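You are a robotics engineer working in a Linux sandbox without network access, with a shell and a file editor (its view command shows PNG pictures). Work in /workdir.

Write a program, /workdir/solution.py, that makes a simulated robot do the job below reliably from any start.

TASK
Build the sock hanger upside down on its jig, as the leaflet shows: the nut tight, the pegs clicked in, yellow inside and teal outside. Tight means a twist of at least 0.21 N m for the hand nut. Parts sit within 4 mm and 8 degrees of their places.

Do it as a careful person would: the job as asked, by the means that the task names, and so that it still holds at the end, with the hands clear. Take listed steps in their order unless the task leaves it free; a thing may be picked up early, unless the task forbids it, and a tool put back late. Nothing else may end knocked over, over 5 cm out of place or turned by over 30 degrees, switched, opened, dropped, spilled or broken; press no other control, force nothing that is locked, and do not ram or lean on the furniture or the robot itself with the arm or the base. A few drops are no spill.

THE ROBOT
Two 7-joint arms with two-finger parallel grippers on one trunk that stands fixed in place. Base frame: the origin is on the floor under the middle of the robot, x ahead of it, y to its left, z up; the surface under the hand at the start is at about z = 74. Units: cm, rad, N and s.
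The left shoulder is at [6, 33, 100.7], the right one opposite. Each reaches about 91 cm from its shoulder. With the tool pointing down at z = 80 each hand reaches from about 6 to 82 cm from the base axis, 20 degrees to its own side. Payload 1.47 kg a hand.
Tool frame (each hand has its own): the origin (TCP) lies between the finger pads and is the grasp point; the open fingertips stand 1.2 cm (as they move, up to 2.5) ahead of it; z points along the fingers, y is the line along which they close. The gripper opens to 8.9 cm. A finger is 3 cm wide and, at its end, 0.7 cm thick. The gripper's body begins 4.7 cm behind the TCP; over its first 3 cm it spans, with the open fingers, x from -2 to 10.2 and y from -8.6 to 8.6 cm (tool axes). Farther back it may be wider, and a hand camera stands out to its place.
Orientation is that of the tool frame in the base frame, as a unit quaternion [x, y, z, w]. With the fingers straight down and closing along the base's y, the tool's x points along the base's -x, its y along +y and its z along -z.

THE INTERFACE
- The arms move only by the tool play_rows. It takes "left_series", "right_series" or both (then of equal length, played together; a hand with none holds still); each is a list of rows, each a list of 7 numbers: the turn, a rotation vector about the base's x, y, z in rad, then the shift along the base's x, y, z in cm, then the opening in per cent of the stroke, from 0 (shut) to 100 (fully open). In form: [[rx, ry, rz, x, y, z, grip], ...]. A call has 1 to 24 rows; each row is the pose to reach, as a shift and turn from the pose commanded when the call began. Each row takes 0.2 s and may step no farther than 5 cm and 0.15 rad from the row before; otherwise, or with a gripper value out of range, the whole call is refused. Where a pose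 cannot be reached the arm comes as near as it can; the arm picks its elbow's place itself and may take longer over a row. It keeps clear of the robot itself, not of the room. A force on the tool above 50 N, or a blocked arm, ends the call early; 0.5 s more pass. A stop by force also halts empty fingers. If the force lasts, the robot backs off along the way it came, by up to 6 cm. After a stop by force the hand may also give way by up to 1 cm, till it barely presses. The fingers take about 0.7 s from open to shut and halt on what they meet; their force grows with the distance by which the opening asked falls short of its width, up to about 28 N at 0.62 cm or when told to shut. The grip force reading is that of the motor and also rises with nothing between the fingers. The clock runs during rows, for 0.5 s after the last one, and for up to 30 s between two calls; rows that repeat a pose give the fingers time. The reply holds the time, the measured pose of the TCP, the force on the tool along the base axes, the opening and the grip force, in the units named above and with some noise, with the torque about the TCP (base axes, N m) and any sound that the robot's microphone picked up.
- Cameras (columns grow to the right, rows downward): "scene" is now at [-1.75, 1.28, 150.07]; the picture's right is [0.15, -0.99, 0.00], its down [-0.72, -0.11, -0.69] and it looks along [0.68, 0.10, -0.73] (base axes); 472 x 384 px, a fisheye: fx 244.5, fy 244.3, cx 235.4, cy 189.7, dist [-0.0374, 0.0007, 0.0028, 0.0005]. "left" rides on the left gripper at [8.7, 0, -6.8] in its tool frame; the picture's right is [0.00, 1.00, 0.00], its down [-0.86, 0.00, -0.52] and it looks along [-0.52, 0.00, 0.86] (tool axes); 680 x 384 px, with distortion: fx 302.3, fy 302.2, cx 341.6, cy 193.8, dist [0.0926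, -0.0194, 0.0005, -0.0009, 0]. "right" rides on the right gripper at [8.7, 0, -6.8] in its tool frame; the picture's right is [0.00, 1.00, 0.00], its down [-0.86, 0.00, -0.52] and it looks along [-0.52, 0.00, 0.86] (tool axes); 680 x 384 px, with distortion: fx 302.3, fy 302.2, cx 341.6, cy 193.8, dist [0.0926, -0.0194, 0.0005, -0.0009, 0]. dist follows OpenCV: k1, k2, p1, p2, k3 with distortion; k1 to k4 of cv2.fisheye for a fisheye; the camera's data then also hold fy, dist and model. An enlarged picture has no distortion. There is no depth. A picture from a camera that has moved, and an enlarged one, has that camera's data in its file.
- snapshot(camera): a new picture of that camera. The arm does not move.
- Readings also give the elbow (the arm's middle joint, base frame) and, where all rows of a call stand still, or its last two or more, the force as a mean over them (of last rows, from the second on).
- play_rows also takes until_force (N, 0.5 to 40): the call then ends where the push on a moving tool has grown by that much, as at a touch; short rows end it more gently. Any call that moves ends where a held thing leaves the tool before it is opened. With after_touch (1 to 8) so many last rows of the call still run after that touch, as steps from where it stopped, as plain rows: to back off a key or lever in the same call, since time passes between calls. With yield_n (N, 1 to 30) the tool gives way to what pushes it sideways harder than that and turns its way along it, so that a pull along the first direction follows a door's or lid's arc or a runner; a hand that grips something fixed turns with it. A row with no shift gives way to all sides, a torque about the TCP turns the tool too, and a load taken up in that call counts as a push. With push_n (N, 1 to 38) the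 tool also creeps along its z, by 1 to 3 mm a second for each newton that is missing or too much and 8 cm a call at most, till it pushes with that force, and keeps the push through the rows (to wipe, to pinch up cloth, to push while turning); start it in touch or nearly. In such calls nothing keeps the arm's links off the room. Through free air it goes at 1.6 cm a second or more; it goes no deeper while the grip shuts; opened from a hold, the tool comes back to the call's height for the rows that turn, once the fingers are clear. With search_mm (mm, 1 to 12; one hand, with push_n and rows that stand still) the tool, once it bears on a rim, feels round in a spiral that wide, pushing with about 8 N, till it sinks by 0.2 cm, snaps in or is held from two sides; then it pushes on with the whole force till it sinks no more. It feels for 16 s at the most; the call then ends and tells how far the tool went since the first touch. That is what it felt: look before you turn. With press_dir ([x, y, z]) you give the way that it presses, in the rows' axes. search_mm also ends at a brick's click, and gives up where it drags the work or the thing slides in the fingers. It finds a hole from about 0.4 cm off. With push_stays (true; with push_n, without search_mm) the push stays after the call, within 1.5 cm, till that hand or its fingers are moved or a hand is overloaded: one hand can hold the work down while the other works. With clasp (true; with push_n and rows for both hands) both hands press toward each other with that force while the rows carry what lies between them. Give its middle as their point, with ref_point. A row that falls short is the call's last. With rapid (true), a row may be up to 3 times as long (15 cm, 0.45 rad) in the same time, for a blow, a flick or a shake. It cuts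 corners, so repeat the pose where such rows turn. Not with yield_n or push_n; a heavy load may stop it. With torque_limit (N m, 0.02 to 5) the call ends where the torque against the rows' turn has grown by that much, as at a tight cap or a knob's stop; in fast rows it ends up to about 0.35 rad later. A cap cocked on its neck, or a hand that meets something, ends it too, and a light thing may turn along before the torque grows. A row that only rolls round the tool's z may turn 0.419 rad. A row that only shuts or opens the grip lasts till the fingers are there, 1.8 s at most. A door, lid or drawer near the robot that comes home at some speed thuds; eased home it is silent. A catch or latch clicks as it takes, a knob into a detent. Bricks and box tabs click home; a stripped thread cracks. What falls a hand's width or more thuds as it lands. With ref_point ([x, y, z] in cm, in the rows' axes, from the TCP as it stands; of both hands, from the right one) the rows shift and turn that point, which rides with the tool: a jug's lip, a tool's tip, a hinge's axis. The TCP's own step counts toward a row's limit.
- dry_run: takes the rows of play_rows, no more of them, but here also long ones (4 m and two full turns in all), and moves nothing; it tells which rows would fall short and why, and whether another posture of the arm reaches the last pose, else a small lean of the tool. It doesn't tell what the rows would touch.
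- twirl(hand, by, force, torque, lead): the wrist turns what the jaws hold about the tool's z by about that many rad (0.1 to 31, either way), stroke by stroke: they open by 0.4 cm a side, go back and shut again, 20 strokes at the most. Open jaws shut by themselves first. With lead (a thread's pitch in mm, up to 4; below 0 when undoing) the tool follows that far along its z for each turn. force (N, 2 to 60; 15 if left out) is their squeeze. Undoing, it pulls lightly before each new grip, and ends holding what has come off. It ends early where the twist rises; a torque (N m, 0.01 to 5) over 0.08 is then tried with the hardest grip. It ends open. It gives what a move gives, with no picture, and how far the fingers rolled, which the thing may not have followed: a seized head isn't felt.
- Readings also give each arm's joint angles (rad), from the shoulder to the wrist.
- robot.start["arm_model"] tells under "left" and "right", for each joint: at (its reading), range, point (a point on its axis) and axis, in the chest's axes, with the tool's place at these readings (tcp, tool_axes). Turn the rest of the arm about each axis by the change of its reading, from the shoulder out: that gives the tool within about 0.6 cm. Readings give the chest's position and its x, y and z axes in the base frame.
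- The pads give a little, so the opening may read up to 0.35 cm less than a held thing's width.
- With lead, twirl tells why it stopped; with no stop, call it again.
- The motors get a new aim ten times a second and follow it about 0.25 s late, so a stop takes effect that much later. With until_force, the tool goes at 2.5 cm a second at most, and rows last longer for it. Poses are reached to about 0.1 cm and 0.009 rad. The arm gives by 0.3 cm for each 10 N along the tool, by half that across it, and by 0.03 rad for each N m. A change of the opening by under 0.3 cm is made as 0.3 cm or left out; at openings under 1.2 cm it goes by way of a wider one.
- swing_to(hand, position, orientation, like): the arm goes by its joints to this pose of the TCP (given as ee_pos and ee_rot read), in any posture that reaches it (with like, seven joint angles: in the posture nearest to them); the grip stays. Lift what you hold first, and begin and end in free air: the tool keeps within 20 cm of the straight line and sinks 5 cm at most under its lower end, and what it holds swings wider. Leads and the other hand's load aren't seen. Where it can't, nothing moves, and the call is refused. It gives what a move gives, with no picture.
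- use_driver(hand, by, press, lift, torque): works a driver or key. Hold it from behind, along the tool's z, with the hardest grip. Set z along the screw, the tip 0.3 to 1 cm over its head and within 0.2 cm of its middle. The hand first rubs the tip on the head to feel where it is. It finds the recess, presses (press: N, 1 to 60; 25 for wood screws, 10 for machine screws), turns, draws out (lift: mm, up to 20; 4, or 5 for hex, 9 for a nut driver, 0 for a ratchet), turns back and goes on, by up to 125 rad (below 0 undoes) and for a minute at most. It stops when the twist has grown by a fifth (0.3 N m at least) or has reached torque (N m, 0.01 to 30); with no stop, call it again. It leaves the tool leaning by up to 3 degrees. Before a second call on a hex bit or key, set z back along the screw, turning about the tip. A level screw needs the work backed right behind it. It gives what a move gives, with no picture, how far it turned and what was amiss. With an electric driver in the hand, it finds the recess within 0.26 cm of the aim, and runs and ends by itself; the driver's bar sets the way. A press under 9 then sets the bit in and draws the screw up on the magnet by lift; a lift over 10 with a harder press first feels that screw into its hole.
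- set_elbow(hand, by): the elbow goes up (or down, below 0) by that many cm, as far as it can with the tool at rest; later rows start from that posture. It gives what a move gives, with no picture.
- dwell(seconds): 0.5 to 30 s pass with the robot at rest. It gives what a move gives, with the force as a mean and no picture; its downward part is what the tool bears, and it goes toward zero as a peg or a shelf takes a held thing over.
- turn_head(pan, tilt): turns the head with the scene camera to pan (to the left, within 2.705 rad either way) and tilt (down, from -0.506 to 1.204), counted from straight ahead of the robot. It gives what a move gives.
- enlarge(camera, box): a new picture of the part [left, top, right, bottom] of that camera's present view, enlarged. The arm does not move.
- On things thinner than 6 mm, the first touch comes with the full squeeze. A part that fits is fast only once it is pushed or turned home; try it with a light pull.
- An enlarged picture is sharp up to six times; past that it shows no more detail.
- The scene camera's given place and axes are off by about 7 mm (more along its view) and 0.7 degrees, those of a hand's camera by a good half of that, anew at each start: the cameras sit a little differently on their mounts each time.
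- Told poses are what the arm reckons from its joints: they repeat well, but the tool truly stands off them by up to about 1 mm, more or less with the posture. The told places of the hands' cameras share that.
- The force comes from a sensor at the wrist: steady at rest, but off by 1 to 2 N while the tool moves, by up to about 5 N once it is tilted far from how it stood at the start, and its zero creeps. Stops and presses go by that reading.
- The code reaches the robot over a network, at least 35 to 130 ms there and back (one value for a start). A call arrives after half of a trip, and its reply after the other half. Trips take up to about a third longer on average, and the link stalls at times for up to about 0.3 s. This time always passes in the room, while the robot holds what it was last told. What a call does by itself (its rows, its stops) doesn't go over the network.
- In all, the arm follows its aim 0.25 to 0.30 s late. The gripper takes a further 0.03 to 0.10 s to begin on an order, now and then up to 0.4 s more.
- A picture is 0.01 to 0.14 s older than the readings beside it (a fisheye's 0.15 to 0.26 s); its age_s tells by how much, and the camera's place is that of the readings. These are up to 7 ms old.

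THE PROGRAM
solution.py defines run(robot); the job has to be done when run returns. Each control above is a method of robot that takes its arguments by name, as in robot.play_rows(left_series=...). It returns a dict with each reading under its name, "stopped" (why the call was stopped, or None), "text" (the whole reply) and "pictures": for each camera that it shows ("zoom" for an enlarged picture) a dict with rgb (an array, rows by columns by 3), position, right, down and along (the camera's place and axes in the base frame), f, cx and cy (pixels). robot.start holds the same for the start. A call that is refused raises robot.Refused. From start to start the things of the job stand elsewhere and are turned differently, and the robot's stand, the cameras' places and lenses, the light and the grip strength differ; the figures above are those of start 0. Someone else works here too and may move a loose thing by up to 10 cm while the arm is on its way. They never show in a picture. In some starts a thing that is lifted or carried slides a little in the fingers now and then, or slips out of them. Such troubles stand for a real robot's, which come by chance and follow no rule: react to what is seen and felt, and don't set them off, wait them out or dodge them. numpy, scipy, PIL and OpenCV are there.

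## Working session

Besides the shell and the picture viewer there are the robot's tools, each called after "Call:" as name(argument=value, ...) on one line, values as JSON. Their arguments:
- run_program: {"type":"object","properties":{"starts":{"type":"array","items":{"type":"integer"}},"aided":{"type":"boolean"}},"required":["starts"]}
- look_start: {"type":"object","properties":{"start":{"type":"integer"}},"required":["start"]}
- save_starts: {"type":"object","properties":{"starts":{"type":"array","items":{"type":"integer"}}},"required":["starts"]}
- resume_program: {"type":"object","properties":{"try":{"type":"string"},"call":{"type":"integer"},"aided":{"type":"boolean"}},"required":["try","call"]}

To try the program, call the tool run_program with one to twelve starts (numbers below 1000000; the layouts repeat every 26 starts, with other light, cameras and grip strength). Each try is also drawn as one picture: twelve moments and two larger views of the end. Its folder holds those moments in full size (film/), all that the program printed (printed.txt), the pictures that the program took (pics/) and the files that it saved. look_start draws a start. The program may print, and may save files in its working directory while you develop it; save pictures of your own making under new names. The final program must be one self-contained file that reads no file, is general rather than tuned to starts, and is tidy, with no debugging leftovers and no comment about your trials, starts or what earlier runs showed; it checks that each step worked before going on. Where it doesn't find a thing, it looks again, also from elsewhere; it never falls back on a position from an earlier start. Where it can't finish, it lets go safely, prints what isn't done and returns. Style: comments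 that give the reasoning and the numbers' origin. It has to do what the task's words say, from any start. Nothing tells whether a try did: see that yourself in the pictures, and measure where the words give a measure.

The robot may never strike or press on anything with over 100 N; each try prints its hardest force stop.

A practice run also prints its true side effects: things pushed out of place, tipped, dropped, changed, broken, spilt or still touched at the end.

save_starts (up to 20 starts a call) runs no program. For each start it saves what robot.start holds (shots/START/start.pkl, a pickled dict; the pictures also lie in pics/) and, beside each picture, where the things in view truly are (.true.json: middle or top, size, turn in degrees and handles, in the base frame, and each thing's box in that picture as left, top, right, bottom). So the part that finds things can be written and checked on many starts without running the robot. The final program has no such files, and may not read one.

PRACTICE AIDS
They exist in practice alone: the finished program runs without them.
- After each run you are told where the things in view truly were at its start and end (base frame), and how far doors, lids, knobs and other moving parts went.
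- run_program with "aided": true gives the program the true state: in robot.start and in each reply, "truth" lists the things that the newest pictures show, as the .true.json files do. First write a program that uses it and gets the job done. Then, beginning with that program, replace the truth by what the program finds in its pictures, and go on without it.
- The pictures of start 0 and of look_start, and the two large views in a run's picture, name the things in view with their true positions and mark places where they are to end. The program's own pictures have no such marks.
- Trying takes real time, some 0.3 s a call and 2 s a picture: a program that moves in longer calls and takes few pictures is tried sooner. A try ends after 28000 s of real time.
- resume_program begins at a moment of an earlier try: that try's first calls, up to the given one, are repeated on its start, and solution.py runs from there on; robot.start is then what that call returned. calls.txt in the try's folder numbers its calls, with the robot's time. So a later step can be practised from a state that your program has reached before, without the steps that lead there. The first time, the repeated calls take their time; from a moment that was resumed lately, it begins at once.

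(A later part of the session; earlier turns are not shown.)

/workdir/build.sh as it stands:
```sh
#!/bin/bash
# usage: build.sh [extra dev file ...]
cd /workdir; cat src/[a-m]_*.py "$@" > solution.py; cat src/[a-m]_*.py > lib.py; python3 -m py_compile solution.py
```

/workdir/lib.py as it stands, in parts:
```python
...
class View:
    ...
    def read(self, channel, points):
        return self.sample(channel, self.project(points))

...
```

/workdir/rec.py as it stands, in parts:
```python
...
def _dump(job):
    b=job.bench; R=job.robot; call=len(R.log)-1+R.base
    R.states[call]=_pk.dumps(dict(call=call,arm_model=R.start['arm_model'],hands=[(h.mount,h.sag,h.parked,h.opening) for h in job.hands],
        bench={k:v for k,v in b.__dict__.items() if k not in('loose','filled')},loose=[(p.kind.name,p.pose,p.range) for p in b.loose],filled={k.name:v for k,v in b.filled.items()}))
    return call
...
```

```bash
cd /workdir; sed -n 1,330p src/i_job.py
```

```text
# ---------------------------------------------------------------- the job
TIGHT, TIGHT_ENOUGH = 0.29, 0.25                     # N m; 0.21 is asked for, and the reading scatters by about 0.02
THREAD_PITCH, NUT_RUN = 0.2, 37.7                    # the nut runs down 1.2 cm of thread, six turns
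CLICK_LIMIT = 46                                     # N; push fits take up to 45, and at 50 the arm stops and backs off
TRIES, TROUBLES = 60, 16                             # parts taken and troubles met before the job is given up
# Where to set a plug on, along the pads and across them; the socket's chamfer draws it in from 0.2 cm off.
PECKS = np.array([(0, 0), (0.22, 0), (-0.22, 0), (0, 0.22), (0, -0.22), (0.3, 0.22), (-0.3, -0.22), (0.3, -0.22), (-0.3, 0.22), (0.48, 0), (-0.48, 0)])
# Where to look for parts, from the jig's middle: on both sides, behind it, before it, and farther out.
LOOKOUTS = [(3, 28), (3, -28), (20, 0), (-17, 0), (21, 27), (21, -27), (-10, 44), (-10, -44), (12, 48), (12, -48), (36, 34), (36, -34), (0, 0)]
LOOKOUTS += [tuple(far * ray[:2]) for far, count in ((19, 8), (9, 3), (36, 10)) for ray in spokes(count) if far * ray[0] > -22]      # once more, from elsewhere


class Job:
    def __init__(self, robot):
        self.robot = robot
        self.hands = [Hand(robot, 'right'), Hand(robot, 'left')]
        self.bench = None
        self.shunned = []                            # tool poses at which a grasp has failed
        self.last_eye = np.zeros(3)

    def other(self, hand):
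        return next(other for other in self.hands if other is not hand)

    # ---- getting about
    def park(self, hand, solids=()):
        """Takes a hand out to its own side, above everything, clear of the other hand and of the head's view."""
        if hand.parked:
            return
        pose = hand.pose_at([33, hand.sign * 1.0, 105, 0, 0, np.clip(hand.standing()[5], 1.2, 5.0)])
        try:
            hand.travel(pose, [*(self.bench.solids() if self.bench else []), *solids])
        except Trouble:
            if distance(hand.pose, pose) > 12:       # an ill posture falls short even here, and is mended by the swing
                raise
        hand.parked = True
        if hand.flipped or abs(hand.joints[2]) > 0.7 or not near(hand.pose, pose, 1, 0.1):
            hand.unwind(pose)

    def go(self, hand, pose):
        self.park(self.other(hand))
        if hand.flipped or hand.wound_up and not hand.kind:
            self.park(hand)
        hand.parked = False
        hand.travel(pose, self.bench.solids())

    def reaches(self, hand, pose):
        """Goes to a pose for which others could stand in, and tells whether that worked."""
        try:
            self.go(hand, pose)
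        except Trouble as trouble:
            print('No picture from there:', trouble)
            return False
        return True

    def look_at(self, points, far=34, screens=()):
        """A picture of these points, with what it shows taken in; None if no hand gets there."""
        hand, pose = vantage(self.bench, self.hands, points, far, [*self.bench.furniture(), *screens], self.last_eye)
        if hand is None:
            return None
        hand.opening, self.last_eye = 3.0, (pose @ hand.mount)[:3, 3]
        if not self.reaches(hand, pose):
            return None
        view = hand.look()
        self.bench.scan(view)
        return view

    def look_round(self, point):
        return self.look_at(np.r_[point[:2], TABLE] + np.vstack([radius * spokes(8) for radius in (3, 7, 11)]))

    def study(self, part):
        """Looks closely at a loose part; a dropped peg's height and tilt only show from two sides."""
        screens = [solid for other in self.bench.racked() + self.bench.fitted() if distance(other.pose, part.pose) > 1 for solid in other.solids()]
        for _ in range(1 + (part.kind in PEGS.values())):
            self.look_at(carry(part.pose, part.kind.face), 22, screens)

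    def search(self, found):
        """Follows the traces of what is missing, and looks at one stretch of the table after another, till found() holds."""
        bench, visited = self.bench, []
        lookouts = [bench.jig[:2, 3] + offset for offset in LOOKOUTS]
        while not found() and lookouts:
            point = bench.traces.pop()[:2] if bench.traces else lookouts.pop(0)
            if all(np.linalg.norm(point - other) > 3 for other in visited):
                visited.append(point)
                bench.upset |= len(visited) > 12     # what has not shown up by now does not lie as it did
                self.look_round(point)
        return bool(found())

    def inspect(self):
        """Looks over the hanger from above, and closer where that leaves a doubt; frees the seats that plainly have no part."""
        bench = self.bench
        doubts = [(kind, k) for kind in (PEGS.values() if bench.filled[DISC] else [BAR]) for k in sorted(bench.filled[kind])]
        points, far = carry(bench.jig, 14 * spokes(12)), 40
        for _ in range(5):
            view = self.look_at(points, far)
            if view:
                bench.follow_hub(view)
                doubts = [doubt for doubt in doubts if not bench.confirm(view, *doubt)]
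            print(' inspect', view is not None, [(kind.name, k) for kind, k in doubts], round(np.degrees(heading(bench.hub)), 1), np.degrees(bench.swing).round(1))  # DEBUG
            if not doubts:
                return
            doubts = doubts[1:] + doubts[:1]
            points, far = carry(bench.seat(*doubts[0]), doubts[0][0].face), 26

    # ---- the first look
    def survey(self):
        for hand in self.hands:
            self.park(hand)
        self.bench = bench = Bench(*self.spot_jig())
        views = []
        for hand in self.hands:
            views += [self.measure_jig(hand), self.look_round(bench.jig[:2, 3] + [3, 28 * hand.sign])]
        leaflet, shares = fit([view.behind([carry(bench.jig, barrel(JIG_RADIUS + 0.5, -JIG_THICK, 0, 48))]) for view in views if view],
                              leaflet_edges, bench.leaflet, [1.0, 1.0, 0, 0, 0, 0.04], (2.0, 0.8, 0.3))
        print('leaflet', (inverse(bench.leaflet) @ leaflet)[:2, 3].round(2), leaflet[:2, 3].round(1), round(np.degrees(heading(leaflet)), 1), shares.round(2))  # DEBUG
        if shares.max() > 0.5:
            bench.leaflet = leaflet
        if not self.search(lambda: not bench.rack_lost):
            raise Trouble('the rack of pegs is nowhere to be seen')

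    def spot_jig(self):
        """The hub and the leaflet as the head's camera sees them, with the head turned elsewhere if need be."""
        for aim in (None, (0.0, 0.8), (0.45, 0.8), (-0.45, 0.8), (0.0, 1.05), (0.0, 0.6)):
            if aim:
                self.robot.turn_head(pan=aim[0], tilt=aim[1])
            view = View(self.robot.snapshot(camera='scene')['pictures']['scene'])
            centre = spot_hub(view)
            leaflet = None if centre is None else spot_leaflet(view, centre)
            if leaflet is not None:
                return centre, leaflet
        raise Trouble('the jig and the leaflet are nowhere to be seen')

    def measure_jig(self, hand):
        """Looks down on the hub, with the bright plate behind the fingers: for this hand's camera, the jig's place and the pins."""
        bench = self.bench
        reach, bearing, z = hand.coordinates(bench.jig)[:3]
        hand.opening = STROKE
        for spin in sorted((1.0, 2.0, 3.1, 4.2, 5.2), key=lambda spin: abs(spin - hand.standing()[5])):
            poses = [hand.pose_at([reach, bearing, z, lean * np.sin(bearing), -lean * np.cos(bearing), spin]) @ shift(z=-back)
                     for lean in (0, 0.15, 0.3, 0.45, 0.6) for back in (11, 15)]
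            free = [pose for pose in poses if hand.slack(pose) > 1 and hand.room(pose[None], STROKE, bench.solids())[0] > 3]
            view = hand.calibrate() if free and self.reaches(hand, free[0]) else None
            if view is None:
                continue
            jig, shares = fit([view], rims, bench.jig, [2, 2, 0.15, 0, 0, 0], (2.0, 0.8, 0.3, 0.12))
            print('jig', hand.side, jig[:3, 3].round(2), shares.round(2))  # DEBUG
            if shares.min() > 0.4:
                hand.correct_height(view, jig[2, 3] - JIG_TOP)
                centre = np.r_[jig[:2, 3], JIG_TOP]
                bench.leaflet = shift(*centre - bench.jig[:3, 3]) @ bench.leaflet        # the head's camera errs alike for both
                bench.jig = shift(*centre)
                bench.hub = bench.jig @ turn(z=hub_heading(view, centre))
                print('heading', round(np.degrees(heading(bench.hub)), 1), (inverse(CAMERA_MOUNT) @ hand.mount)[:3, 3].round(2))  # DEBUG
                return view
        raise Trouble(f'the {hand.side} hand gets no clear view of the hub')

    # ---- taking a part
    def plan(self, kind):
        """Parts on the jig go first, since they are in the way. Where no grasp fits, a closer look may show room, or a drag make it."""
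        bench = self.bench
        for attempt in range(6):
            if not self.search(lambda: bench.supply(kind)):
                raise Stuck(f'no {kind.name} is to be seen')
            parts = [part for part in bench.supply(kind) if part.middle[2] > JIG_TOP and attempt < 4] or bench.supply(kind)
            plan = plan_next(bench, self.hands, parts, self.shunned)
            if plan:
                return plan
            part = parts[attempt // 2 % len(parts)]
            self.study(self.drag(part) if attempt and part in bench.loose else part)
        raise Stuck(f'no {kind.name} can be reached')

    def drag(self, part):
        """Draws a part into the open with the shut fingertips, whose pads grip better than the table; gives it as it should then lie."""
        plan = plan_drag(self.bench, self.hands, part, self.shunned)
        if plan is None:
            return part
        hand, tool, way = plan
        print('drag', part.kind.name, hand.side, part.middle.round(1), way.round(1), 'lean %.2f' % np.arccos(-tool[2, 2].clip(-1, 1)))  # DEBUG
        self.shunned.append(tool)                    # if the part is still there afterwards, this was no way to move it
        hand.opening = 0
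        self.go(hand, tool @ shift(z=-APPROACH))
        hand.move(tool @ shift(z=-1.5), step=1.0)
        hand.feel(tool, 2, step=0.4) or hand.feel(shift(z=-0.7) @ tool, 2, step=0.25)
        hand.move(shift(*way) @ hand.pose, step=0.5, push_n=2.5, press_dir=[0, 0, -1])
        hand.move(shift(z=3) @ hand.pose)
        self.bench.take(part)
        self.bench.traces.append(part.middle + way)
        return Part(part.kind, shift(*way) @ part.pose)

    def approach(self, kind):
        """Brings a hand to just before a part and gives the plan; the last look is from there, since a part may be moved."""
        bench, looked = self.bench, None
        for looks in itertools.count():
            plan = self.plan(kind)
            hand, ready = plan.hand, plan.grasp.tool @ shift(z=-APPROACH)
            if hand is looked and near(hand.pose, ready, 1.6, 0.2) and not hand.parked:
                return plan
            hand.opening = plan.grasp.opening
            self.shunned.append(plan.grasp.tool)
            self.go(hand, ready)
            self.shunned.pop()
            if looks == 5:
                return plan                          # the views disagree, so the fingers have to tell
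            bench.scan(hand.look())
            looked = hand
            if all(np.linalg.norm(other.middle - plan.part.middle) > 2 for other in bench.supply(kind)):
                bench.traces.append(plan.part.middle)

    def pick(self, kind):
        """Takes a part of this kind; gives the hand, and where the part is to go."""
        bench, plan = self.bench, self.approach(kind)
        hand, part, grasp = plan[:3]
        ready = grasp.tool @ shift(z=-APPROACH)
        print('pick', kind.name, hand.side, part.middle.round(2), round(np.degrees(heading(part.pose)), 1), 'lean %.2f open %.1f cost %.1f' % (np.arccos(-grasp.tool[2, 2].clip(-1, 1)), grasp.opening, grasp.cost), 'seat', plan.target.seat, 't', hand.reply['t'])  # DEBUG
        self.shunned.append(grasp.tool)
        if abs(hand.opening - grasp.opening) > 0.05 or not near(hand.pose, ready, 0.25, 0.03):
            hand.opening = grasp.opening
            hand.move(ready, step=1.0)
        fault = self.seize(hand, plan)
        if fault:
            if hand.holds(grasp.width):
                hand.feel(grasp.tool, 5)
            hand.take_up(None)
            hand.grip(grasp.opening)
            hand.move(ready, rest=1)
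            if kind in PEGS.values():                # it may lean in its hole, or have been knocked over
                bench.take(part)
            bench.scan(hand.look())
            bench.traces.append(part.middle)
            raise Trouble(f'the {kind.name} was not taken: {fault}')
        self.shunned.pop()
        bench.take(part)
        return hand, plan.target

    @staticmethod
    def seize(hand, plan):
        """Goes down on the part, closes the fingers and draws it out; gives what went wrong, if anything."""
        grasp = plan.grasp
        if hand.feel(grasp.tool, 6):
            if distance(hand.pose, grasp.tool) > 0.35:
                return 'the fingers met something on their way'
            hand.move(shift(z=0.2) @ hand.pose)      # a fingertip has grazed the table
        hand.grip(0)
        if not hand.holds(grasp.width):
            return f'the fingers closed to {hand.width:.1f} cm'
        hand.take_up(plan.part.kind, grasp.held, grasp.width)
        for pose in plan.way_out:
            if hand.move(pose, step=0.6, until_force=8):
                return 'it is caught' if hand.holds(grasp.width) else 'it slipped out of the fingers'
        return None

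    # ---- putting it on
    def put(self, hand, target):
        """Brings what the hand holds over its place, aims by the camera, and sets it there."""
        bench, kind = self.bench, hand.kind
        for _ in range(5):
            if target is None:
                raise Trouble(f'there is no place for the {kind.name} as it lies in the fingers')
            if not near(hand.pose, shift(z=HOVER[kind]) @ target.pose @ inverse(hand.held), 2.5, 0.25):
                self.go(hand, shift(z=HOVER[kind] + 3) @ target.pose @ inverse(hand.held))
            stopped = hand.move(shift(z=HOVER[kind]) @ target.pose @ inverse(hand.held), step=0.75, rest=1, until_force=8)
            if not hand.holds(hand.span):
                raise Trouble(f'the {kind.name} slipped out of the fingers')
            if stopped:
                raise Trouble(f'the {kind.name} met something over its place')
            view = hand.look()
            self.measure_hold(hand, view)
            view = view.behind(kind.at(view.tool @ hand.held))
            if target.seat is not None:
                spin = inverse(bench.seat(kind, target.seat)) @ target.pose
                hand.correct_height(view, bench.follow_hub(view))
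                target = target._replace(pose=bench.seat(kind, target.seat) @ spin)
            if plan_put(bench, hand, kind, hand.held, [target]) is None:
                goals = seats(bench, kind, hand.shoulder)
                target = plan_put(bench, hand, kind, hand.held, goals + rests(bench, kind), leads_on(bench, self.hands, kind, TIERS[0], lambda part: goals))
                continue
            place = self.aim_at_socket(view, kind, target) if kind in PEGS.values() and target.seat is not None else target.pose
            goal = place @ inverse(hand.held)
            print(' aim', (shift(z=HOVER[kind]) @ goal - hand.pose)[:3, 3].round(2), turn_between(hand.pose, goal).round(3), 'hub', bench.hub[:2, 3].round(2), round(np.degrees(heading(bench.hub)), 1), 'sag %.2f' % hand.sag)  # DEBUG
            if not near(hand.pose, shift(z=HOVER[kind]) @ goal, 1.0, 0.1):
                continue
            if self.set_down(hand, goal, target):
                return target
            hand.move(shift(z=HOVER[kind]) @ goal, step=0.6)
            if target.seat is None and not (kind in PEGS.values() and target.pose[2, 2] > 0.9):
                bench.bumps.append(Part(kind, target.pose).middle)
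                bench.traces.append(bench.bumps[-1])
                raise Trouble(f'something lies where the {kind.name} was to rest')
        raise Trouble(f'the {kind.name} does not go on')

    def measure_hold(self, hand, view):
        """How the part lies in the fingers: the pads fix it sideways, but it may slide and turn between them.

        Only a bar is long enough to show a millimetre of depth or a degree of tilt, so for the other parts
        those are taken to be as they were picked, unless they have plainly changed.
        """
        kind, pads, spans = hand.kind, view.tool @ shift(z=tip_ahead(hand.width) - 0.6), (0.6, 0.25, 0.1)
        expected, spread = view.tool @ hand.held, [0.4, 0.03, 0.25, 0.015, 0.08, 0.015]
        pose, shares = fit([view], kind.edges, expected, spread, spans, pads)
        if kind in PEGS.values() and shares[0] < 0.55:
            start = slip_between(self.bench.sighting(view, kind), kind, expected, pads)
            pose, shares = max((pose, shares), fit([view], kind.edges, start, spread, spans, pads), key=lambda fitted: fitted[1][0])
        change = inverse(pads) @ pose @ inverse(expected) @ pads
        print(' hold', change[:3, 3].round(2), turn_between(np.eye(4), change).round(3), shares.round(2), looks_like(view, kind, pose), hand.width)  # DEBUG
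        if kind is not BAR and abs(change[2, 3]) < 0.25 and abs(change[0, 2]) < 0.06:
            pose, shares = fit([view], kind.edges, expected, [0.3, 0.03, 0.04, 0.01, 0.01, 0.01], spans, pads)
            slide = (inverse(pads) @ pose @ inverse(expected) @ pads)[0, 3]
            print(' hold2 %.2f' % slide, shares.round(2))  # DEBUG
            if kind in PEGS.values() and abs(slide + 0.08) < 0.3:
                # Seen end on, a peg reads 0.08 cm short and scatters as much as its pick does, so the two are averaged.
                pose = shift(*pads[:3, 0] * (0.08 - slide) / 2) @ pose
        if shares[0] > 0.4:
            hand.take_up(kind, inverse(view.tool) @ pose, hand.span)

    def aim_at_socket(self, view, kind, target):
        """The peg's place by the socket's own ring and its bar's edges; a bar has a degree of play between the ribs."""
        bar, ring = self.bench.seat(BAR, target.seat), RINGS[kind.tint]
        view = view.behind(self.bench.hanger_pieces(DISC, NUT, *PEGS.values()))

        def edges(view, pose):
            outline = BAR.outline(view, pose)
            return [ring, outline.only(abs(outline.points[:, 0] - SOCKET[kind.tint]) < 3)]

        pose, shares = fit([view], edges, bar, [0.2, 0.3, 0, 0, 0, 0.01], (0.4, 0.2, 0.1), bar @ shift(SOCKET[kind.tint]))
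        print(' socket', (inverse(target.pose) @ pose @ inverse(bar) @ target.pose)[:3, 3].round(2), shares.round(2))  # DEBUG
        if shares.max() < 0.4 and view.shows(carry(bar, ring.points)).mean() > 0.5:
            raise Trouble('the socket is not where it should be')
        return pose @ inverse(bar) @ target.pose if shares.max() > 0.4 else target.pose
```

```bash
cd /workdir; sed -n 331,620p src/i_job.py
```

```text
    def set_down(self, hand, goal, target):
        """Lowers the held part till the tool is at the goal; tells whether it got there."""
        kind, seated = hand.kind, target.seat is not None
        # How far over its place the part can first touch: a bar the pin's top, the disc and the nut the stud's, a peg the hole's rim.
        free = {BAR: PIN_HEIGHT * seated, DISC: (STUD_HEIGHT - BAR_HEIGHT) * seated,
                NUT: (STUD_HEIGHT - BAR_HEIGHT - DISC_HEIGHT) * seated}.get(kind, PEG_PLUG * (target.pose[2, 2] > 0.9))
        hand.move(shift(z=max(free, 0.7) + 0.5) @ goal, step=1.0)
        zero, hand.clicked = hand.force, False
        # The nut comes down most slowly: its thread takes hold with a jerk that can shake the hanger.
        hand.feel(shift(z=-0.15 if free else -0.6) @ goal, 3, step=0.1 if seated and kind is NUT else 0.25)
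        print(' down %.2f' % hand.above(goal), hand.force, hand.reply.get('heard'))  # DEBUG
        if not hand.holds(hand.span):
            return False
        if seated and kind is NUT:                   # it sinks 0.4 cm over the stud's tip before the thread takes it
            return 0.5 < hand.above(goal) < free - 0.2 or self.caught(hand, zero)
        if hand.above(goal) > max(free, 0.7) + 0.4:
            return False
        if seated and kind in PEGS.values():
            return self.click_in(hand, goal, zero)
        if hand.above(goal) > 0.25 and free:
            hand.play([hand.pose] * 2, push_n=6, search_mm=4, press_dir=[0, 0, -1])
            print(' search %.2f' % hand.above(goal), hand.reply.get(f'the {hand.side} tool went since the first touch'), (hand.reply['stopped'] or '')[28:90])  # DEBUG
        return (hand.above(goal) < 0.25 or not free) and hand.holds(hand.span)

    @staticmethod
    def caught(hand, zero):
        """Whether the held part is fast on the hanger, which weighs 2.5 N and would follow it out of the jig; if so it is set back."""
        start = hand.pose
        hand.move(shift(z=0.6) @ start, step=0.15, rest=3)
        print(' caught?', (hand.force - zero).round(2))  # DEBUG
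        if hand.force[2] > zero[2] - 0.8:
            return False
        hand.move(start, step=0.15)
        return True

    def click_in(self, hand, goal, zero):
        """Presses a peg that touches its bar home, and tells whether it clicked.

        Under 13 N a plug that has entered sinks by 0.15 cm or more, and one on the socket's rim does not sink at all.
        That one may still slip in as the load comes off; else it is set on a little aside. A sliding search would spin the hub.
        """
        for peck in PECKS:
            aim = shift(*peck @ np.array([np.cross(goal[:3, 1], UP), goal[:3, 1]])) @ goal
            if any(peck):
                hand.play([shift(z=0.35) @ hand.pose, shift(z=hand.above(goal) + 0.35) @ aim])
                hand.feel(shift(z=-0.15) @ aim, 3, step=0.25)
                print(' peck %.2f' % hand.above(goal), peck)  # DEBUG
            touch = hand.above(goal)
            if touch < 0.15 and not hand.clicked or not hand.holds(hand.span):
                return False                         # it has missed the bar
            for force in (13, 3):
                if hand.above(goal) > touch - 0.1 and not hand.clicked:
                    self.push(hand, aim, zero, force, touch)
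            if hand.clicked or hand.above(goal) < touch - 0.1:
                self.push(hand, aim, zero, CLICK_LIMIT, touch)
                self.push(hand, aim, zero, 3, touch)
                return hand.clicked or self.caught(hand, zero)
        return False

    @staticmethod
    def push(hand, aim, zero, force, touch):
        """Brings the load on a peg to this force, unless it clicks, or sinks by the plug's whole length without a click.

        Arm and pads give by 0.3 to 0.5 cm for 10 N and creep sideways; each step aims anew, and yields to a side load.
        """
        aside = (hand.pose - aim)[:2, 3] / 2
        for _ in range(12):
            load = hand.force - zero
            if abs(force - load[2]) < 2.5 or force > load[2] and (hand.clicked or hand.above(aim) < touch - PEG_PLUG):
                break
            aside = np.clip(aside + 0.012 * load[:2], -0.25, 0.25)
            depth = np.clip((0.05 if load[2] < 20 else 0.032) * (force - load[2]), -1.0, 0.7 if load[2] < 5 else 0.45)
            hand.play([shift(*aside, hand.above(aim) - depth * part) @ aim for part in (0.5, 1, 1, 1)])
            print('  push %.2f' % hand.above(aim), (hand.force - zero).round(1), (hand.pose - aim)[:2, 3].round(2), hand.reply.get('heard') or '', hand.reply['stopped'] or '')  # DEBUG

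    def release(self, hand):
        if not hand.opening:
            hand.grip(release_opening(hand.pose, hand.span))
        hand.take_up(None)
        if tips_over(hand.pose):
            hand.move(hand.pose @ shift(z=-3), step=1.0)
        hand.move(shift(z=6) @ hand.pose, step=1.5, rest=1)

    def place(self, hand, target):
        """Puts what the hand holds on its seat, or on a resting place, and checks that it is there."""
        bench, kind = self.bench, hand.kind
        target = self.put(hand, target)
        grip, held = hand.pose, hand.held
        self.release(hand)
        view = hand.look()
        if target.seat is None:
            bench.lay(Part(kind, target.pose))
            bench.traces.append(target.pose[:3, 3])
            bench.scan(view)
            return
        bench.filled[kind].add(target.seat)
        hand.correct_height(view, bench.follow_hub(view))
        if kind is NUT:
            self.screw_on(hand, grip, held)
            view = hand.look()
            bench.follow_hub(view)
        print(' after', looks_like(view, kind, bench.seat(kind, target.seat)), bench.hub[:2, 3].round(2), round(np.degrees(heading(bench.hub)), 1), 'sag %.2f' % hand.sag, 'swing', np.degrees(bench.swing).round(1))  # DEBUG
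        if not looks_like(view, kind, bench.seat(kind, target.seat)):
            view = self.look_at(carry(bench.seat(kind, target.seat), kind.face), 26)
            if view:
                bench.follow_hub(view)
                bench.confirm(view, kind, target.seat)
        if target.seat not in bench.filled[kind]:
            raise Trouble(f'the {kind.name} did not stay on')

    def tidy(self):
        """After a trouble: lays down a part that is still held, to be taken anew, and notes where one was lost."""
        bench = self.bench
        for hand in self.hands:
            for attempt in range(3):
                if hand.kind and hand.holds(hand.span):
                    with contextlib.suppress(Trouble):
                        hand.feel(shift(z=3) @ hand.pose, 5)
                        targets = ([] if attempt == 1 else rests(bench, hand.kind)) + clearings(bench, hand.kind, hand.pose @ hand.held)
                        self.place(hand, plan_put(bench, hand, hand.kind, hand.held, targets))
            if hand.kind:
                bench.traces.append((hand.pose @ hand.held)[:3, 3])
                with contextlib.suppress(Trouble):
                    if hand.holds(hand.span):        # no place would do, so it goes down on whatever is beneath
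                        hand.feel(shift(z=TABLE - hand.pose[2, 3]) @ hand.pose, 3)
                        self.release(hand)
                hand.take_up(None)

    # ---- the nut
    def steady(self, hand):
        """The hub would spin with the nut, so this hand holds the end of a bar, leaning out of the turning hand's way."""
        bench, centre = self.bench, self.bench.jig[:3, 3]
        turning = [Drum(centre, 12, JIG_TOP + 10.3, JIG_TOP + 45), Drum(centre, 7.5, JIG_TOP + 3.3, JIG_TOP + 10.3)]
        ways = []
        for bar in bench.fitted(BAR):
            grasp = grasps(bar, 2.6)
            slack = np.minimum(hand.slack(grasp.tool), hand.slack(grasp.tool @ shift(z=-APPROACH)))
            side = unit(bar.middle - centre) @ unit(hand.shoulder - self.other(hand).shoulder)
            ways += [(grasp.cost[k] - 2 * side, bar, grasp.tool[k]) for k in np.flatnonzero((slack > 2) & (abs(grasp.opening - 2.9) < 0.01))]
        for _, bar, tool in sorted(ways, key=lambda way: way[0]):
            path = tool @ shifts(np.linspace(-APPROACH, 0, 3)[:, None] * UP)
            if hand.room(path, 2.9, bench.solids(but=bar)).min() > 0 and hand.room(path, 2.9, turning).min() > 0.5:
                hand.opening, hand.parked = 2.9, False
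                hand.travel(path[0], bench.solids() + turning)
                blocked = hand.feel(tool, 5)
                if not blocked:
                    hand.grip(0)
                if blocked or not hand.holds(BAR_WIDTH):
                    hand.grip(2.9)
                    hand.move(path[0])
                    raise Trouble('the hanger could not be held')
                return path[0], turning
        raise Trouble('no bar can be held')

    def screw_on(self, hand, grip, held):
        """Screws the nut tight while the other hand holds the hanger; it was let go on the stud's tip, with the tool at grip."""
        other = self.other(hand)
        for _ in range(3):
            try:
                back, turning = self.steady(other)
                break
            except Trouble as trouble:
                print('Trouble:', trouble)
                self.inspect()
                hand.opening = NUT_WIDTH + 1.2
                self.go(hand, shift(z=6) @ grip)
        else:
            raise DeadEnd('the hanger cannot be held, so the nut is not tight')
        try:
            hand.move(grip, step=1.0)
            hand.take_up(NUT, held, NUT_WIDTH)
            self.tighten(hand)
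            self.release(hand)
        except Trouble:
            self.bench.filled[NUT].clear()
            raise
        finally:
            other.grip(2.9)
            other.move(back)
            self.park(other, turning)

    def tighten(self, hand):
        """Runs the nut down stroke by stroke, following the thread, and tightens it by the wrist's torque reading."""
        axis = shift(*(hand.pose @ hand.held)[:2, 3], hand.pose[2, 3])
        first, last = 5.4, 0.9                       # the spins between which the last joint turns freely

        def roll(to, step, lead, **options):
            """Rolls the tool to a spin, going down by lead for each turn; gives how far it turned."""
            start = hand.posture(hand.pose)[1]
            angles = np.linspace(0, start - to, int(np.ceil(abs(start - to) / step)) + 1)[1:]
            hand.play([hand.pose @ shift(z=lead * angle / (2 * np.pi)) @ turn(z=angle) for angle in angles], **options)
            angle = start - hand.posture(hand.pose)[1]
            axis[2, 3] -= lead * angle / (2 * np.pi)
            return angle

        def regrip(spin):
            """Takes the nut anew at this spin, upright over the stud; gives the torque's zero."""
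            hand.grip(NUT_WIDTH + 1.0)
            roll(spin, 0.39, 0)
            hand.move(axis @ turn(z=heading(hand.pose @ FINGERS_DOWN)) @ FINGERS_DOWN)
            zero = hand.twist
            hand.grip(0)
            if not hand.holds(NUT_WIDTH - 0.1):
                raise Trouble('the nut is not on the stud')
            return zero

        def twist_to(torque):
            """The seated nut takes about 1.5 N m for each rad, but the pads may roll over a lobe before they bite again.

            Gives the highest twist; gives up if the nut turns on without that rise.
            """
            zero, peak = regrip(first), 0.0
            for step in range(40):
                hand.play([hand.pose @ turn(z=np.clip((torque + 0.02 - peak) / 1.5, 0.035, 0.08))] * 3)
                peak = max(peak, hand.twist - zero)
                print(' twist', hand.twist - zero, zero, round(hand.posture(hand.pose)[1], 3), hand.reply.get('heard'))  # DEBUG
                if peak >= torque or step > 4 and peak < 0.06:
                    break
            return peak

        turned = 0.0
        for _ in range(20):
            # A stop takes effect 0.3 s late, so the last turns are slow.
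            regrip(first)
            turned += roll(last, 0.39 if turned < NUT_RUN - 11 else 0.14, THREAD_PITCH, torque_limit=0.08)
            print(' stroke %.1f z %.2f' % (turned, hand.pose[2, 3]), hand.force, hand.reply[hand.side + '_ft_torque'], hand.width, round(hand.joints[6], 2), (hand.reply['stopped'] or '')[28:70])  # DEBUG
            seated = turned > NUT_RUN - 8
            twist = twist_to(TIGHT if seated else 0.15) if hand.reply['stopped'] else 0.0
            if seated and twist >= TIGHT_ENOUGH:
                hand.grip(NUT_WIDTH + 1.2)
                return
            if not seated and twist >= 0.15:
                break
        # It binds before it is down, or never comes down: it goes off again, to be set on anew.
        turned = min(turned, NUT_RUN) + 2 * np.pi
        while turned > 0:
            regrip(last)
            turned += min(roll(first, 0.39, THREAD_PITCH * (turned > 2 * np.pi)), -1.0)
        if hand.feel(shift(z=HOVER[NUT]) @ hand.pose, 2):
            self.release(hand)
            raise DeadEnd('the nut is stuck on the stud')
        raise Trouble('the nut did not run down the thread')

    # ---- the whole
    def assemble(self):
        """Fits part after part in the leaflet's order; a part may go by a resting place, and a few tries may fail."""
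        bench, order, troubles = self.bench, list(NEEDED), 0
        for _ in range(TRIES):
            kind = next((kind for kind in order if bench.lacking(kind)), None)
            if kind is None:
                return
            try:
                self.place(*self.pick(kind))
                if not bench.lacking(kind) and NEEDED[kind] > 1:
                    self.inspect()
            except Trouble as trouble:
                troubles, bench.upset = troubles + 1, True
                if isinstance(trouble, Stuck) and kind is PEGS['yellow'] is not order[-1]:
                    order[-2:] = order[:-3:-1]       # the teal pegs in the rack may be what hides it or is in the way
                elif isinstance(trouble, DeadEnd) or troubles > TROUBLES:
                    raise
                print('Trouble:', trouble)
                self.tidy()
                self.inspect()
                if not isinstance(trouble, Stuck):
                    self.search(lambda: len(bench.supply(kind)) >= bench.lacking(kind))
                    for peg in [part for part in bench.loose if part.kind is kind and kind in PEGS.values()]:
                        self.study(peg)
        raise DeadEnd('it took too many tries')

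    def build(self):
        try:
            self.survey()
            self.assemble()
            print('The sock hanger is built.')
        except Exception as trouble:                 # whatever it is, the hands still have to let go and draw back
            print(__import__('traceback').format_exc()[-900:])  # DEBUG
            self.tidy()
            lacking = {kind.name: self.bench.lacking(kind) if self.bench else count for kind, count in NEEDED.items()}
            print(f'Not finished: {trouble}. Still to be fitted:', ', '.join(f'{count} x {name}' for name, count in lacking.items() if count))
        for hand in self.hands:
            with contextlib.suppress(Trouble):
                self.park(hand)


def run(robot):
    Job(robot).build()
```

```bash
cd /workdir; cat mock.py; cat my/x3.py my/x3m.py; cat res.sh; cat my/sy.py | head -60; cat ed.py
```

```text
from dev import *
import types,time,sys
lay=pickle.load(open('my/lay.pkl','rb')); sc=pickle.load(open('my/scene.pkl','rb'))
def bench_of(s,hd=0.3):
    st=pickle.load(open(f'shots/{s}/start.pkl','rb')); rb=types.SimpleNamespace(start=st)
    hub,lf=sc[s]; hub=np.r_[hub[:2]-[.3,0],JIG_TOP]; B=Bench(hub,lf); B.hub=B.hub@turn(z=hd); B.slots=[]; pegs=[]
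    for t in lay[s][1]:
        c=np.array(t['centre']); p=shift(*c)@turn(z=np.radians(t['yaw']))
        if 'arm' in t['name']: B.loose.append(Part(BAR,p@shift(-6.2,0,.7)))
        elif 'disc' in t['name']: B.loose.append(Part(DISC,p@shift(z=.8)))
        elif 'nut' in t['name']: B.loose.append(Part(NUT,p@shift(z=.7)))
        elif 'peg' in t['name']: pegs.append((p@shift(z=-3.6),t['name'].split()[0]))
    best=None
    for f in (0,np.pi):
        for sl,n in rack_slots():
            if n!=pegs[0][1]: continue
            R=pegs[0][0]@turn(z=f)@inverse(sl)
            e=sum(min(distance(R@q,p) for q,m in rack_slots() if m==k) for p,k in pegs)
            if best is None or e<best[0]: best=e,R
    B.rack=best[1]; B.rack[2,3]=PEG_IN_RACK; B.slots=rack_slots(); B.rack_lost=False
    return [Hand(rb,'left'),Hand(rb,'right')],B
if __name__=='__main__':
  for s in map(int,sys.argv[1:]):
    hands,B=bench_of(s,0.3+s); o=[]; t0=time.time()
    for kind in NEEDED:
        while B.lacking(kind) and B.supply(kind):
            t=time.time()
            P=plan_next(B,hands,B.supply(kind),())
            if P is None: o.append(f'!!{kind.name}x{len(B.supply(kind))}'); break
            B.take(P.part); g=P.grasp; P.hand.pose=shift(z=6)@P.target.pose@inverse(g.held)
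            for h in hands: h.parked=h is not P.hand
            lean=np.arccos(min(1,-g.tool[2,2])); sw=np.linalg.norm(turn_between(g.tool@g.held,P.part.pose)); aside=np.linalg.norm((P.way_out[1]-g.tool)[:2,3])
            x=inverse(g.held)@[0,0,2.5,1]
            o.append(kind.name[0]+P.hand.side[0].upper()+(f'l{lean:.2f}' if lean>.01 else '')+(f's{sw:.1f}' if sw>.01 else '')+(f'a{aside:.0f}' if aside>.01 else '')+('X' if abs(g.held[1,1])<.5 and 'peg' in kind.name else '')+('>rest' if P.target.seat is None else '*' if 'peg' in kind.name and abs(np.sin(heading(P.target.pose)-heading(B.hub)-P.target.seat*np.pi/3))>.1 else '')+(f'({time.time()-t:.0f}s)' if time.time()-t>3 else ''))
            if P.target.seat is None: B.loose.append(Part(kind,P.target.pose))
            else: B.filled[kind].add(P.target.seat)
    print(s,' '.join(o),'%.0fs'%(time.time()-t0),flush=True)

# dev harness: lets parts fall in mid-carry
TRIES, TROUBLES = 200, 60
_travel, _pick0, _asm = Hand.travel, Job.pick, Job.assemble
_drop = dict(armed=False, done=set(), job=None, rng=None)
def _truth(job, hand, kind):
    r = job.robot.snapshot(camera='scene'); key = {'bar': 'arm'}.get(kind.name, kind.name.split()[0]); c = job.bench.jig[:3, 3]
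    return [(np.subtract(t['centre'], [c[0], c[1], 0]).round(1).tolist(), t['yaw'], t.get('tilt', 0)) for t in r.get('truth', []) if key in t['name'] and (t.get('tilt', 0) > 3 or kind in (DISC, NUT))]
def _pk1(self, kind):
    hand, target = _pick0(self, kind)
    if _drop['rng'] is None: _drop['rng'] = np.random.default_rng(int(abs(self.robot.start['left_ee_pos'][0]) * 100 + self.bench.jig[0, 3] * 100))
    key = kind.name, self.bench.lacking(kind)
    _drop['job'] = self; _drop['armed'] = DROP(kind) and key not in _drop['done']; _drop['done'].add(key)
    return hand, target
def _trav(self, goal, solids):
    if not (self.kind and _drop['armed']): return _travel(self, goal, solids)
    _drop['armed'] = False
    way = self.route(goal, solids) + [goal]; k = int(min(len(way) - 1, _drop['rng'].integers(2, 10)))
    rows = self.rows(way[:k + 2][:20])
    for r in rows[k - 1:]: r[6] = float(min(100, 100 * (self.span + 2.0) / STROKE))
    self.call('play_rows', **{self.side + '_series': rows}); self.grip(0)
    print('! drop', self.kind.name, _drop['job'].bench.lacking(self.kind), 'call', len(self.robot.log) + self.robot.base, (self.pose[:3, 3] - [*_drop['job'].bench.jig[:2, 3], 0]).round(0), _truth(_drop['job'], self, self.kind))
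    raise Trouble('left the tool')
def _assemble(self):
    for _ in range(4):
        try: return _asm(self)
        except Stuck as t:
            kind = next((k for k in PEGS.values() if k.name in str(t)), None)
            if kind is None: raise
            print('! given up:', t, _truth(self, None, kind)); NEEDED[kind] -= 1; self.bench.loose = [p for p in self.bench.loose if p.kind is not kind]
Job.pick, Hand.travel, Job.assemble = _pk1, _trav, _assemble

_which = {}
def DROP(kind):
    job, rng = _drop['job'], _drop['rng']
    if not _which:
        _which.update({BAR: rng.integers(1, 7), PEGS['yellow']: rng.integers(1, 7), PEGS['teal']: rng.integers(1, 7), DISC: rng.integers(0, 2), NUT: rng.integers(0, 2)})
    return job.bench.lacking(kind) == _which[kind]
#!/bin/bash
# usage: res.sh RUNDIR CALL  -> dev build that resumes there
cd /workdir; python3 -c "
import pickle,sys
print('\n_STATE='+repr(pickle.load(open('runs/$1/states.pkl','rb'))[$2]))" > my/state.py && shift 2 && ./build.sh my/state.py "$@" rec.py
"""replays the pictures after each dropped peg through scan"""
import sys,re,time; sys.path.insert(0,'/workdir/my')
from st import *
from col import mounts_of
import lib
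ims=[]
for run in sys.argv[1:]:
    txt=open(f'runs/{run}/dbg.txt').read(); S=pickle.load(open(f'runs/{run}/states.pkl','rb'))
    blocks=re.split(r'^@ ',txt,flags=re.M)[1:]; calls=[int(b.split()[0]) for b in blocks]
    for bi,blk in enumerate(blocks[:-1]):
        if ' peg' not in blk[:20] or not ('left the tool' in blk or 'slipped' in blk): continue
        L,hands,b=state(run,calls[bi+1]); kind=KINDS[' '.join(blk.split()[1:3])]
        H={h.side:h for h in hands}; b.loose=[p for p in b.loose if p.kind is not kind]; b.sightings={k:[] for k in PEGS.values()}
        m=re.search(r'! drop .*? call (\d+)',blk)
        start=int(m[1]) if m else next(i for i in range(calls[bi],calls[bi+1]) if 'left the tool' in str(L[i][2].get('stopped')))
        print('==',run,kind.name,start,'lack',b.lacking(kind),'supply',len(b.supply(kind)))
        last=L[start-1][2]; tr=None; n=0
        T=[]
        for i in range(start,len(L)):
            name,k,r=L[i]
            if 'left_ee_pos' in r: last=r
            if i>calls[bi+1] and ('until_force' in k) or n>=5: break
            T+=[t for t in r.get('truth',[]) if kind.name.split()[0]+' swivel' in t['name']]
            if name=='snapshot' and k['camera']!='scene':
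                h=H[k['camera']]; h.note(last); v=View(r['pictures'][h.side],h.pose,h.mount,h.width); t0=time.time(); s0=len(b.slots); b.scan(v); n+=1
                P=[p for p in b.loose if p.kind is kind]+b.racked()[s0:]
                im=bgr(v)
                for p in P:
                    t=min(T[::-1],key=lambda t:round(np.linalg.norm(t['centre']-p.middle),0)) if T else None
                    print('  ',i,'range %.0f'%p.range,p.middle.round(2),'tilt %.0f'%np.degrees(np.arccos(p.pose[2,2])),'Yz %.2f'%p.pose[2,1],'| true',t and (t['centre'],t['tilt']),'n',len(b.sightings[kind]),'%.1fs'%(time.time()-t0),'slot' if p not in b.loose else '')
                    c=v.project(p.middle); z=int(np.clip(6*302/np.linalg.norm(p.middle-v.eye),30,150))
                    if v.inside(c):
                        e=carry(p.pose,kind.outline(v,p.pose).points); M=np.float32([[110/z,0,110-c[0]*110/z],[0,110/z,110-c[1]*110/z]])
                        crop=cv2.warpAffine(im,M,(220,220),flags=cv2.INTER_CUBIC); dots(crop,(v.project(e)-c)*110/z+110,(0,0,255),1,0.8)
                        ims.append(cv2.putText(crop,f'{run[-3:]}:{i}',(3,14),0,0.45,(255,255,255),1))
                if not P: print('  ',i,'none %.1fs'%(time.time()-t0))
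        del L
while len(ims)%8: ims.append(np.zeros((220,220,3),np.uint8))
if ims: cv2.imwrite('my/a.png',np.vstack([np.hstack(ims[i:i+8]) for i in range(0,len(ims),8)]))
def sub(f,a,b,n=1):
    s=open('src/'+f).read(); assert s.count(a)>=1,(f,a); assert n==0 or s.count(a)==n,(f,a,s.count(a)); open('src/'+f,'w').write(s.replace(a,b))
def between(f,a,b,new):
    s=open('src/'+f).read(); i=s.index(a); j=s.index(b,i) if b else len(s); open('src/'+f,'w').write(s[:i]+new+s[j:])
```

```bash
cd /workdir; python3 - <<'E'
import re
s=open('rec.py').read()
s=s.replace("if k not in('loose','filled')}","if k not in('loose','filled','sightings')}")
open('rec.py','w').write(s)
E
./build.sh rec.py; (time python3 mock.py 0 2 20 22) 2>&1 | tail -30
```

```text
0 bL bL bL bL bL bL dRl0.45 nR yR yR yR yR yR yR tRl0.15 tRl0.15 tR tR tR tR 2s
2 bL bLl0.15a1 bL bL bL bRl0.75a2>rest bR dRl0.30 nR yRl0.45 yRl0.45 yR yR yR yRl0.45 tRl0.75 tRl0.75 tR tR tR tRl0.60 2s
20 bL bL bL bLa3 bLl0.15 bL>rest bLl0.15 dR nRl0.75>rest nR yRl0.45 yL yLl0.15 yLl0.30 yLl0.15a2 yLl0.15a2 tLl0.60 tLl0.75 tRl0.45 tR tR tR 2s
22 bR bRl0.15 bR bRl0.30 bL bLl0.60a2 dR nR yR yR yR yRl0.15 yRl0.45 yRl0.45 tR tR tR tR tR tR 2s

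real	0m8.472s
user	0m7.982s
sys	0m0.191s
```

```bash
cd /workdir; (time python3 mock.py $(seq 0 25)) 2>&1 | tail -32; ./build.sh rec.py
```

```text
0 bL bL bL bL bL bL dRl0.45 nR yR yR yR yR yR yR tRl0.15 tRl0.15 tR tR tR tR 2s
1 bL bLa3 bL bL bR bLl0.15 dR nR yR yR yR yR yR yR tR tR tR tR tR tR 2s
2 bL bLl0.15a1 bL bL bL bRl0.75a2>rest bR dRl0.30 nR yRl0.45 yRl0.45 yR yR yR yRl0.45 tRl0.75 tRl0.75 tR tR tR tRl0.60 2s
3 bL bLa2 bLa3 bL bL bL dR nR yR yR yR yR yRl0.30 yRl0.45 tR tR tR tRl0.15 tR tRl0.15 2s
4 bL bL bL bL bL bR dR nR yR yR yR yR yR yR tR tR tR tR tR tR 2s
5 bL bLl0.15 bL bL bRl0.90s0.1>rest bR bLl0.75s0.9 dRl0.15 nR yRl0.30 yRl0.30 yR yR yR yR tRl0.45 tRl0.45 tR tR tR tR 2s
6 bRa2 bL bL bLa2 bL bRl0.75>rest bR dR nR yR yR yR yR yR yR tR tR tR tR tR tR 2s
7 bRa2 bRl0.60 bL bL bLl0.15 bLl0.60 dR nR yRl0.30 yRl0.30 yR yR yR yR tRl0.45 tRl0.45 tR tR tR tR 2s
8 bR bRl0.30a2 bLl0.60 bL bLl0.30 bLl0.60s0.6 dRl0.45 nRl0.45a3>rest nR yRl0.15 yRl0.15 yR yR yR yR tRl0.45 tRl0.45 tR tR tR tR 2s
9 bL bL bL bL bLl0.75>rest bL dLl0.15 nL yL yL yL yL yL yL tL tL tL tL tL tL 2s
10 bL bL bL bL bL bLl0.45 dR nR yR yR yR yR yR yR tL tL tL tL tLl0.15 tLl0.30 2s
11 bL bL bL bL bL>rest bL bRl0.45a2>rest bR dR nR yR yR yR yR yR yR tRl0.30 tRl0.15 tR tR tR tR 2s
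12 bL bL bL bL bLl0.30 bLl0.45s0.1a2>rest bL dR nR yR yR yR yR yR yR tR tR tR tR tRl0.15 tR 3s
13 bR bRl0.45 bLl0.15 bL bLl0.75 bRl1.05a3 dRl0.30 nR yRl0.30 yRl0.30 yRl0.15 yR yR yR tRl0.60 tRl0.45 tRl0.30 tR tR tR 2s
14 bRl0.15 bR bRl0.45 bL bL bLl0.75>rest bRl0.15 dRl0.30 nRl0.15a0>rest nR yR yR yR yR yR yRl0.15 tRl0.30 tRl0.30 tR tR tR tR 2s
15 bL bL bL bL bRl0.45a2>rest bR bRl1.05s0.3a3 dR nR yR yR yR yR yR yR tR tR tR tR tR tR 2s
16 bR bL bL bL bL bL dR nR yR yR yR yR yR yR tRl0.15 tR tR tR tR tR 2s
17 bL bL bL bL bLl0.75 bLl0.15>rest bL dLl0.45 nR yRl0.30 yRl0.15 yR yR yR yR tRl0.45 tL tL tL tL tL 2s
18 bLl0.15a3 bL bL bLl0.60 bLl0.45 bLl0.15s0.1a3>rest bL dRl0.15 nR yRl0.45 yRl0.45 yRl0.45 yR yR yR tRl0.75 tRl0.75 tRl0.60 tR tR tR 2s
19 bR bRl0.30 bLl0.30 bL bLl0.75 bRl0.75s0.6a5 dRl0.15 nR yRl0.15 yR yR yR yR yR tRl0.45 tRl0.30 tRl0.30 tR tR tR 3s
20 bL bL bL bLa3 bLl0.15 bL>rest bLl0.15 dR nRl0.75>rest nR yRl0.45 yL yLl0.15 yLl0.30 yLl0.15a2 yLl0.15a2 tLl0.60 tLl0.75 tRl0.45 tR tR tR 2s
21 bRa2 bR bRl0.45 bRl0.30 bL bLl0.30>rest bL dRl0.45 nR yRl0.15 yR yR yR yR yR tRl0.45 tRl0.30 tRl0.30 tR tR tR 2s
22 bR bRl0.15 bR bRl0.30 bL bLl0.60a2 dR nR yR yR yR yRl0.15 yRl0.45 yRl0.45 tR tR tR tR tR tR 2s
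23 bL bL bL bL bLl0.45 bL dR nRl0.60a3>rest nR yL yL yL yL yLl0.15 yLs0.3a1 tL tL tL tL tL tL 3s
24 bL bL bL bL bLl0.30 bLl0.15 dR nR>rest nR yRl0.30 yL yLl0.15 yLl0.15 yLl0.30 yLl0.45 tLl0.30 tLl0.15 tLl0.30 tLl0.45 tR tR 2s
25 bL bL bL bL bLa3 bL>rest bL dR nR yR yR yR yR yR yR tRl0.15 tRl0.15 tR tR tR tR 2s

real	0m54.641s
user	0m52.080s
sys	0m0.521s
```

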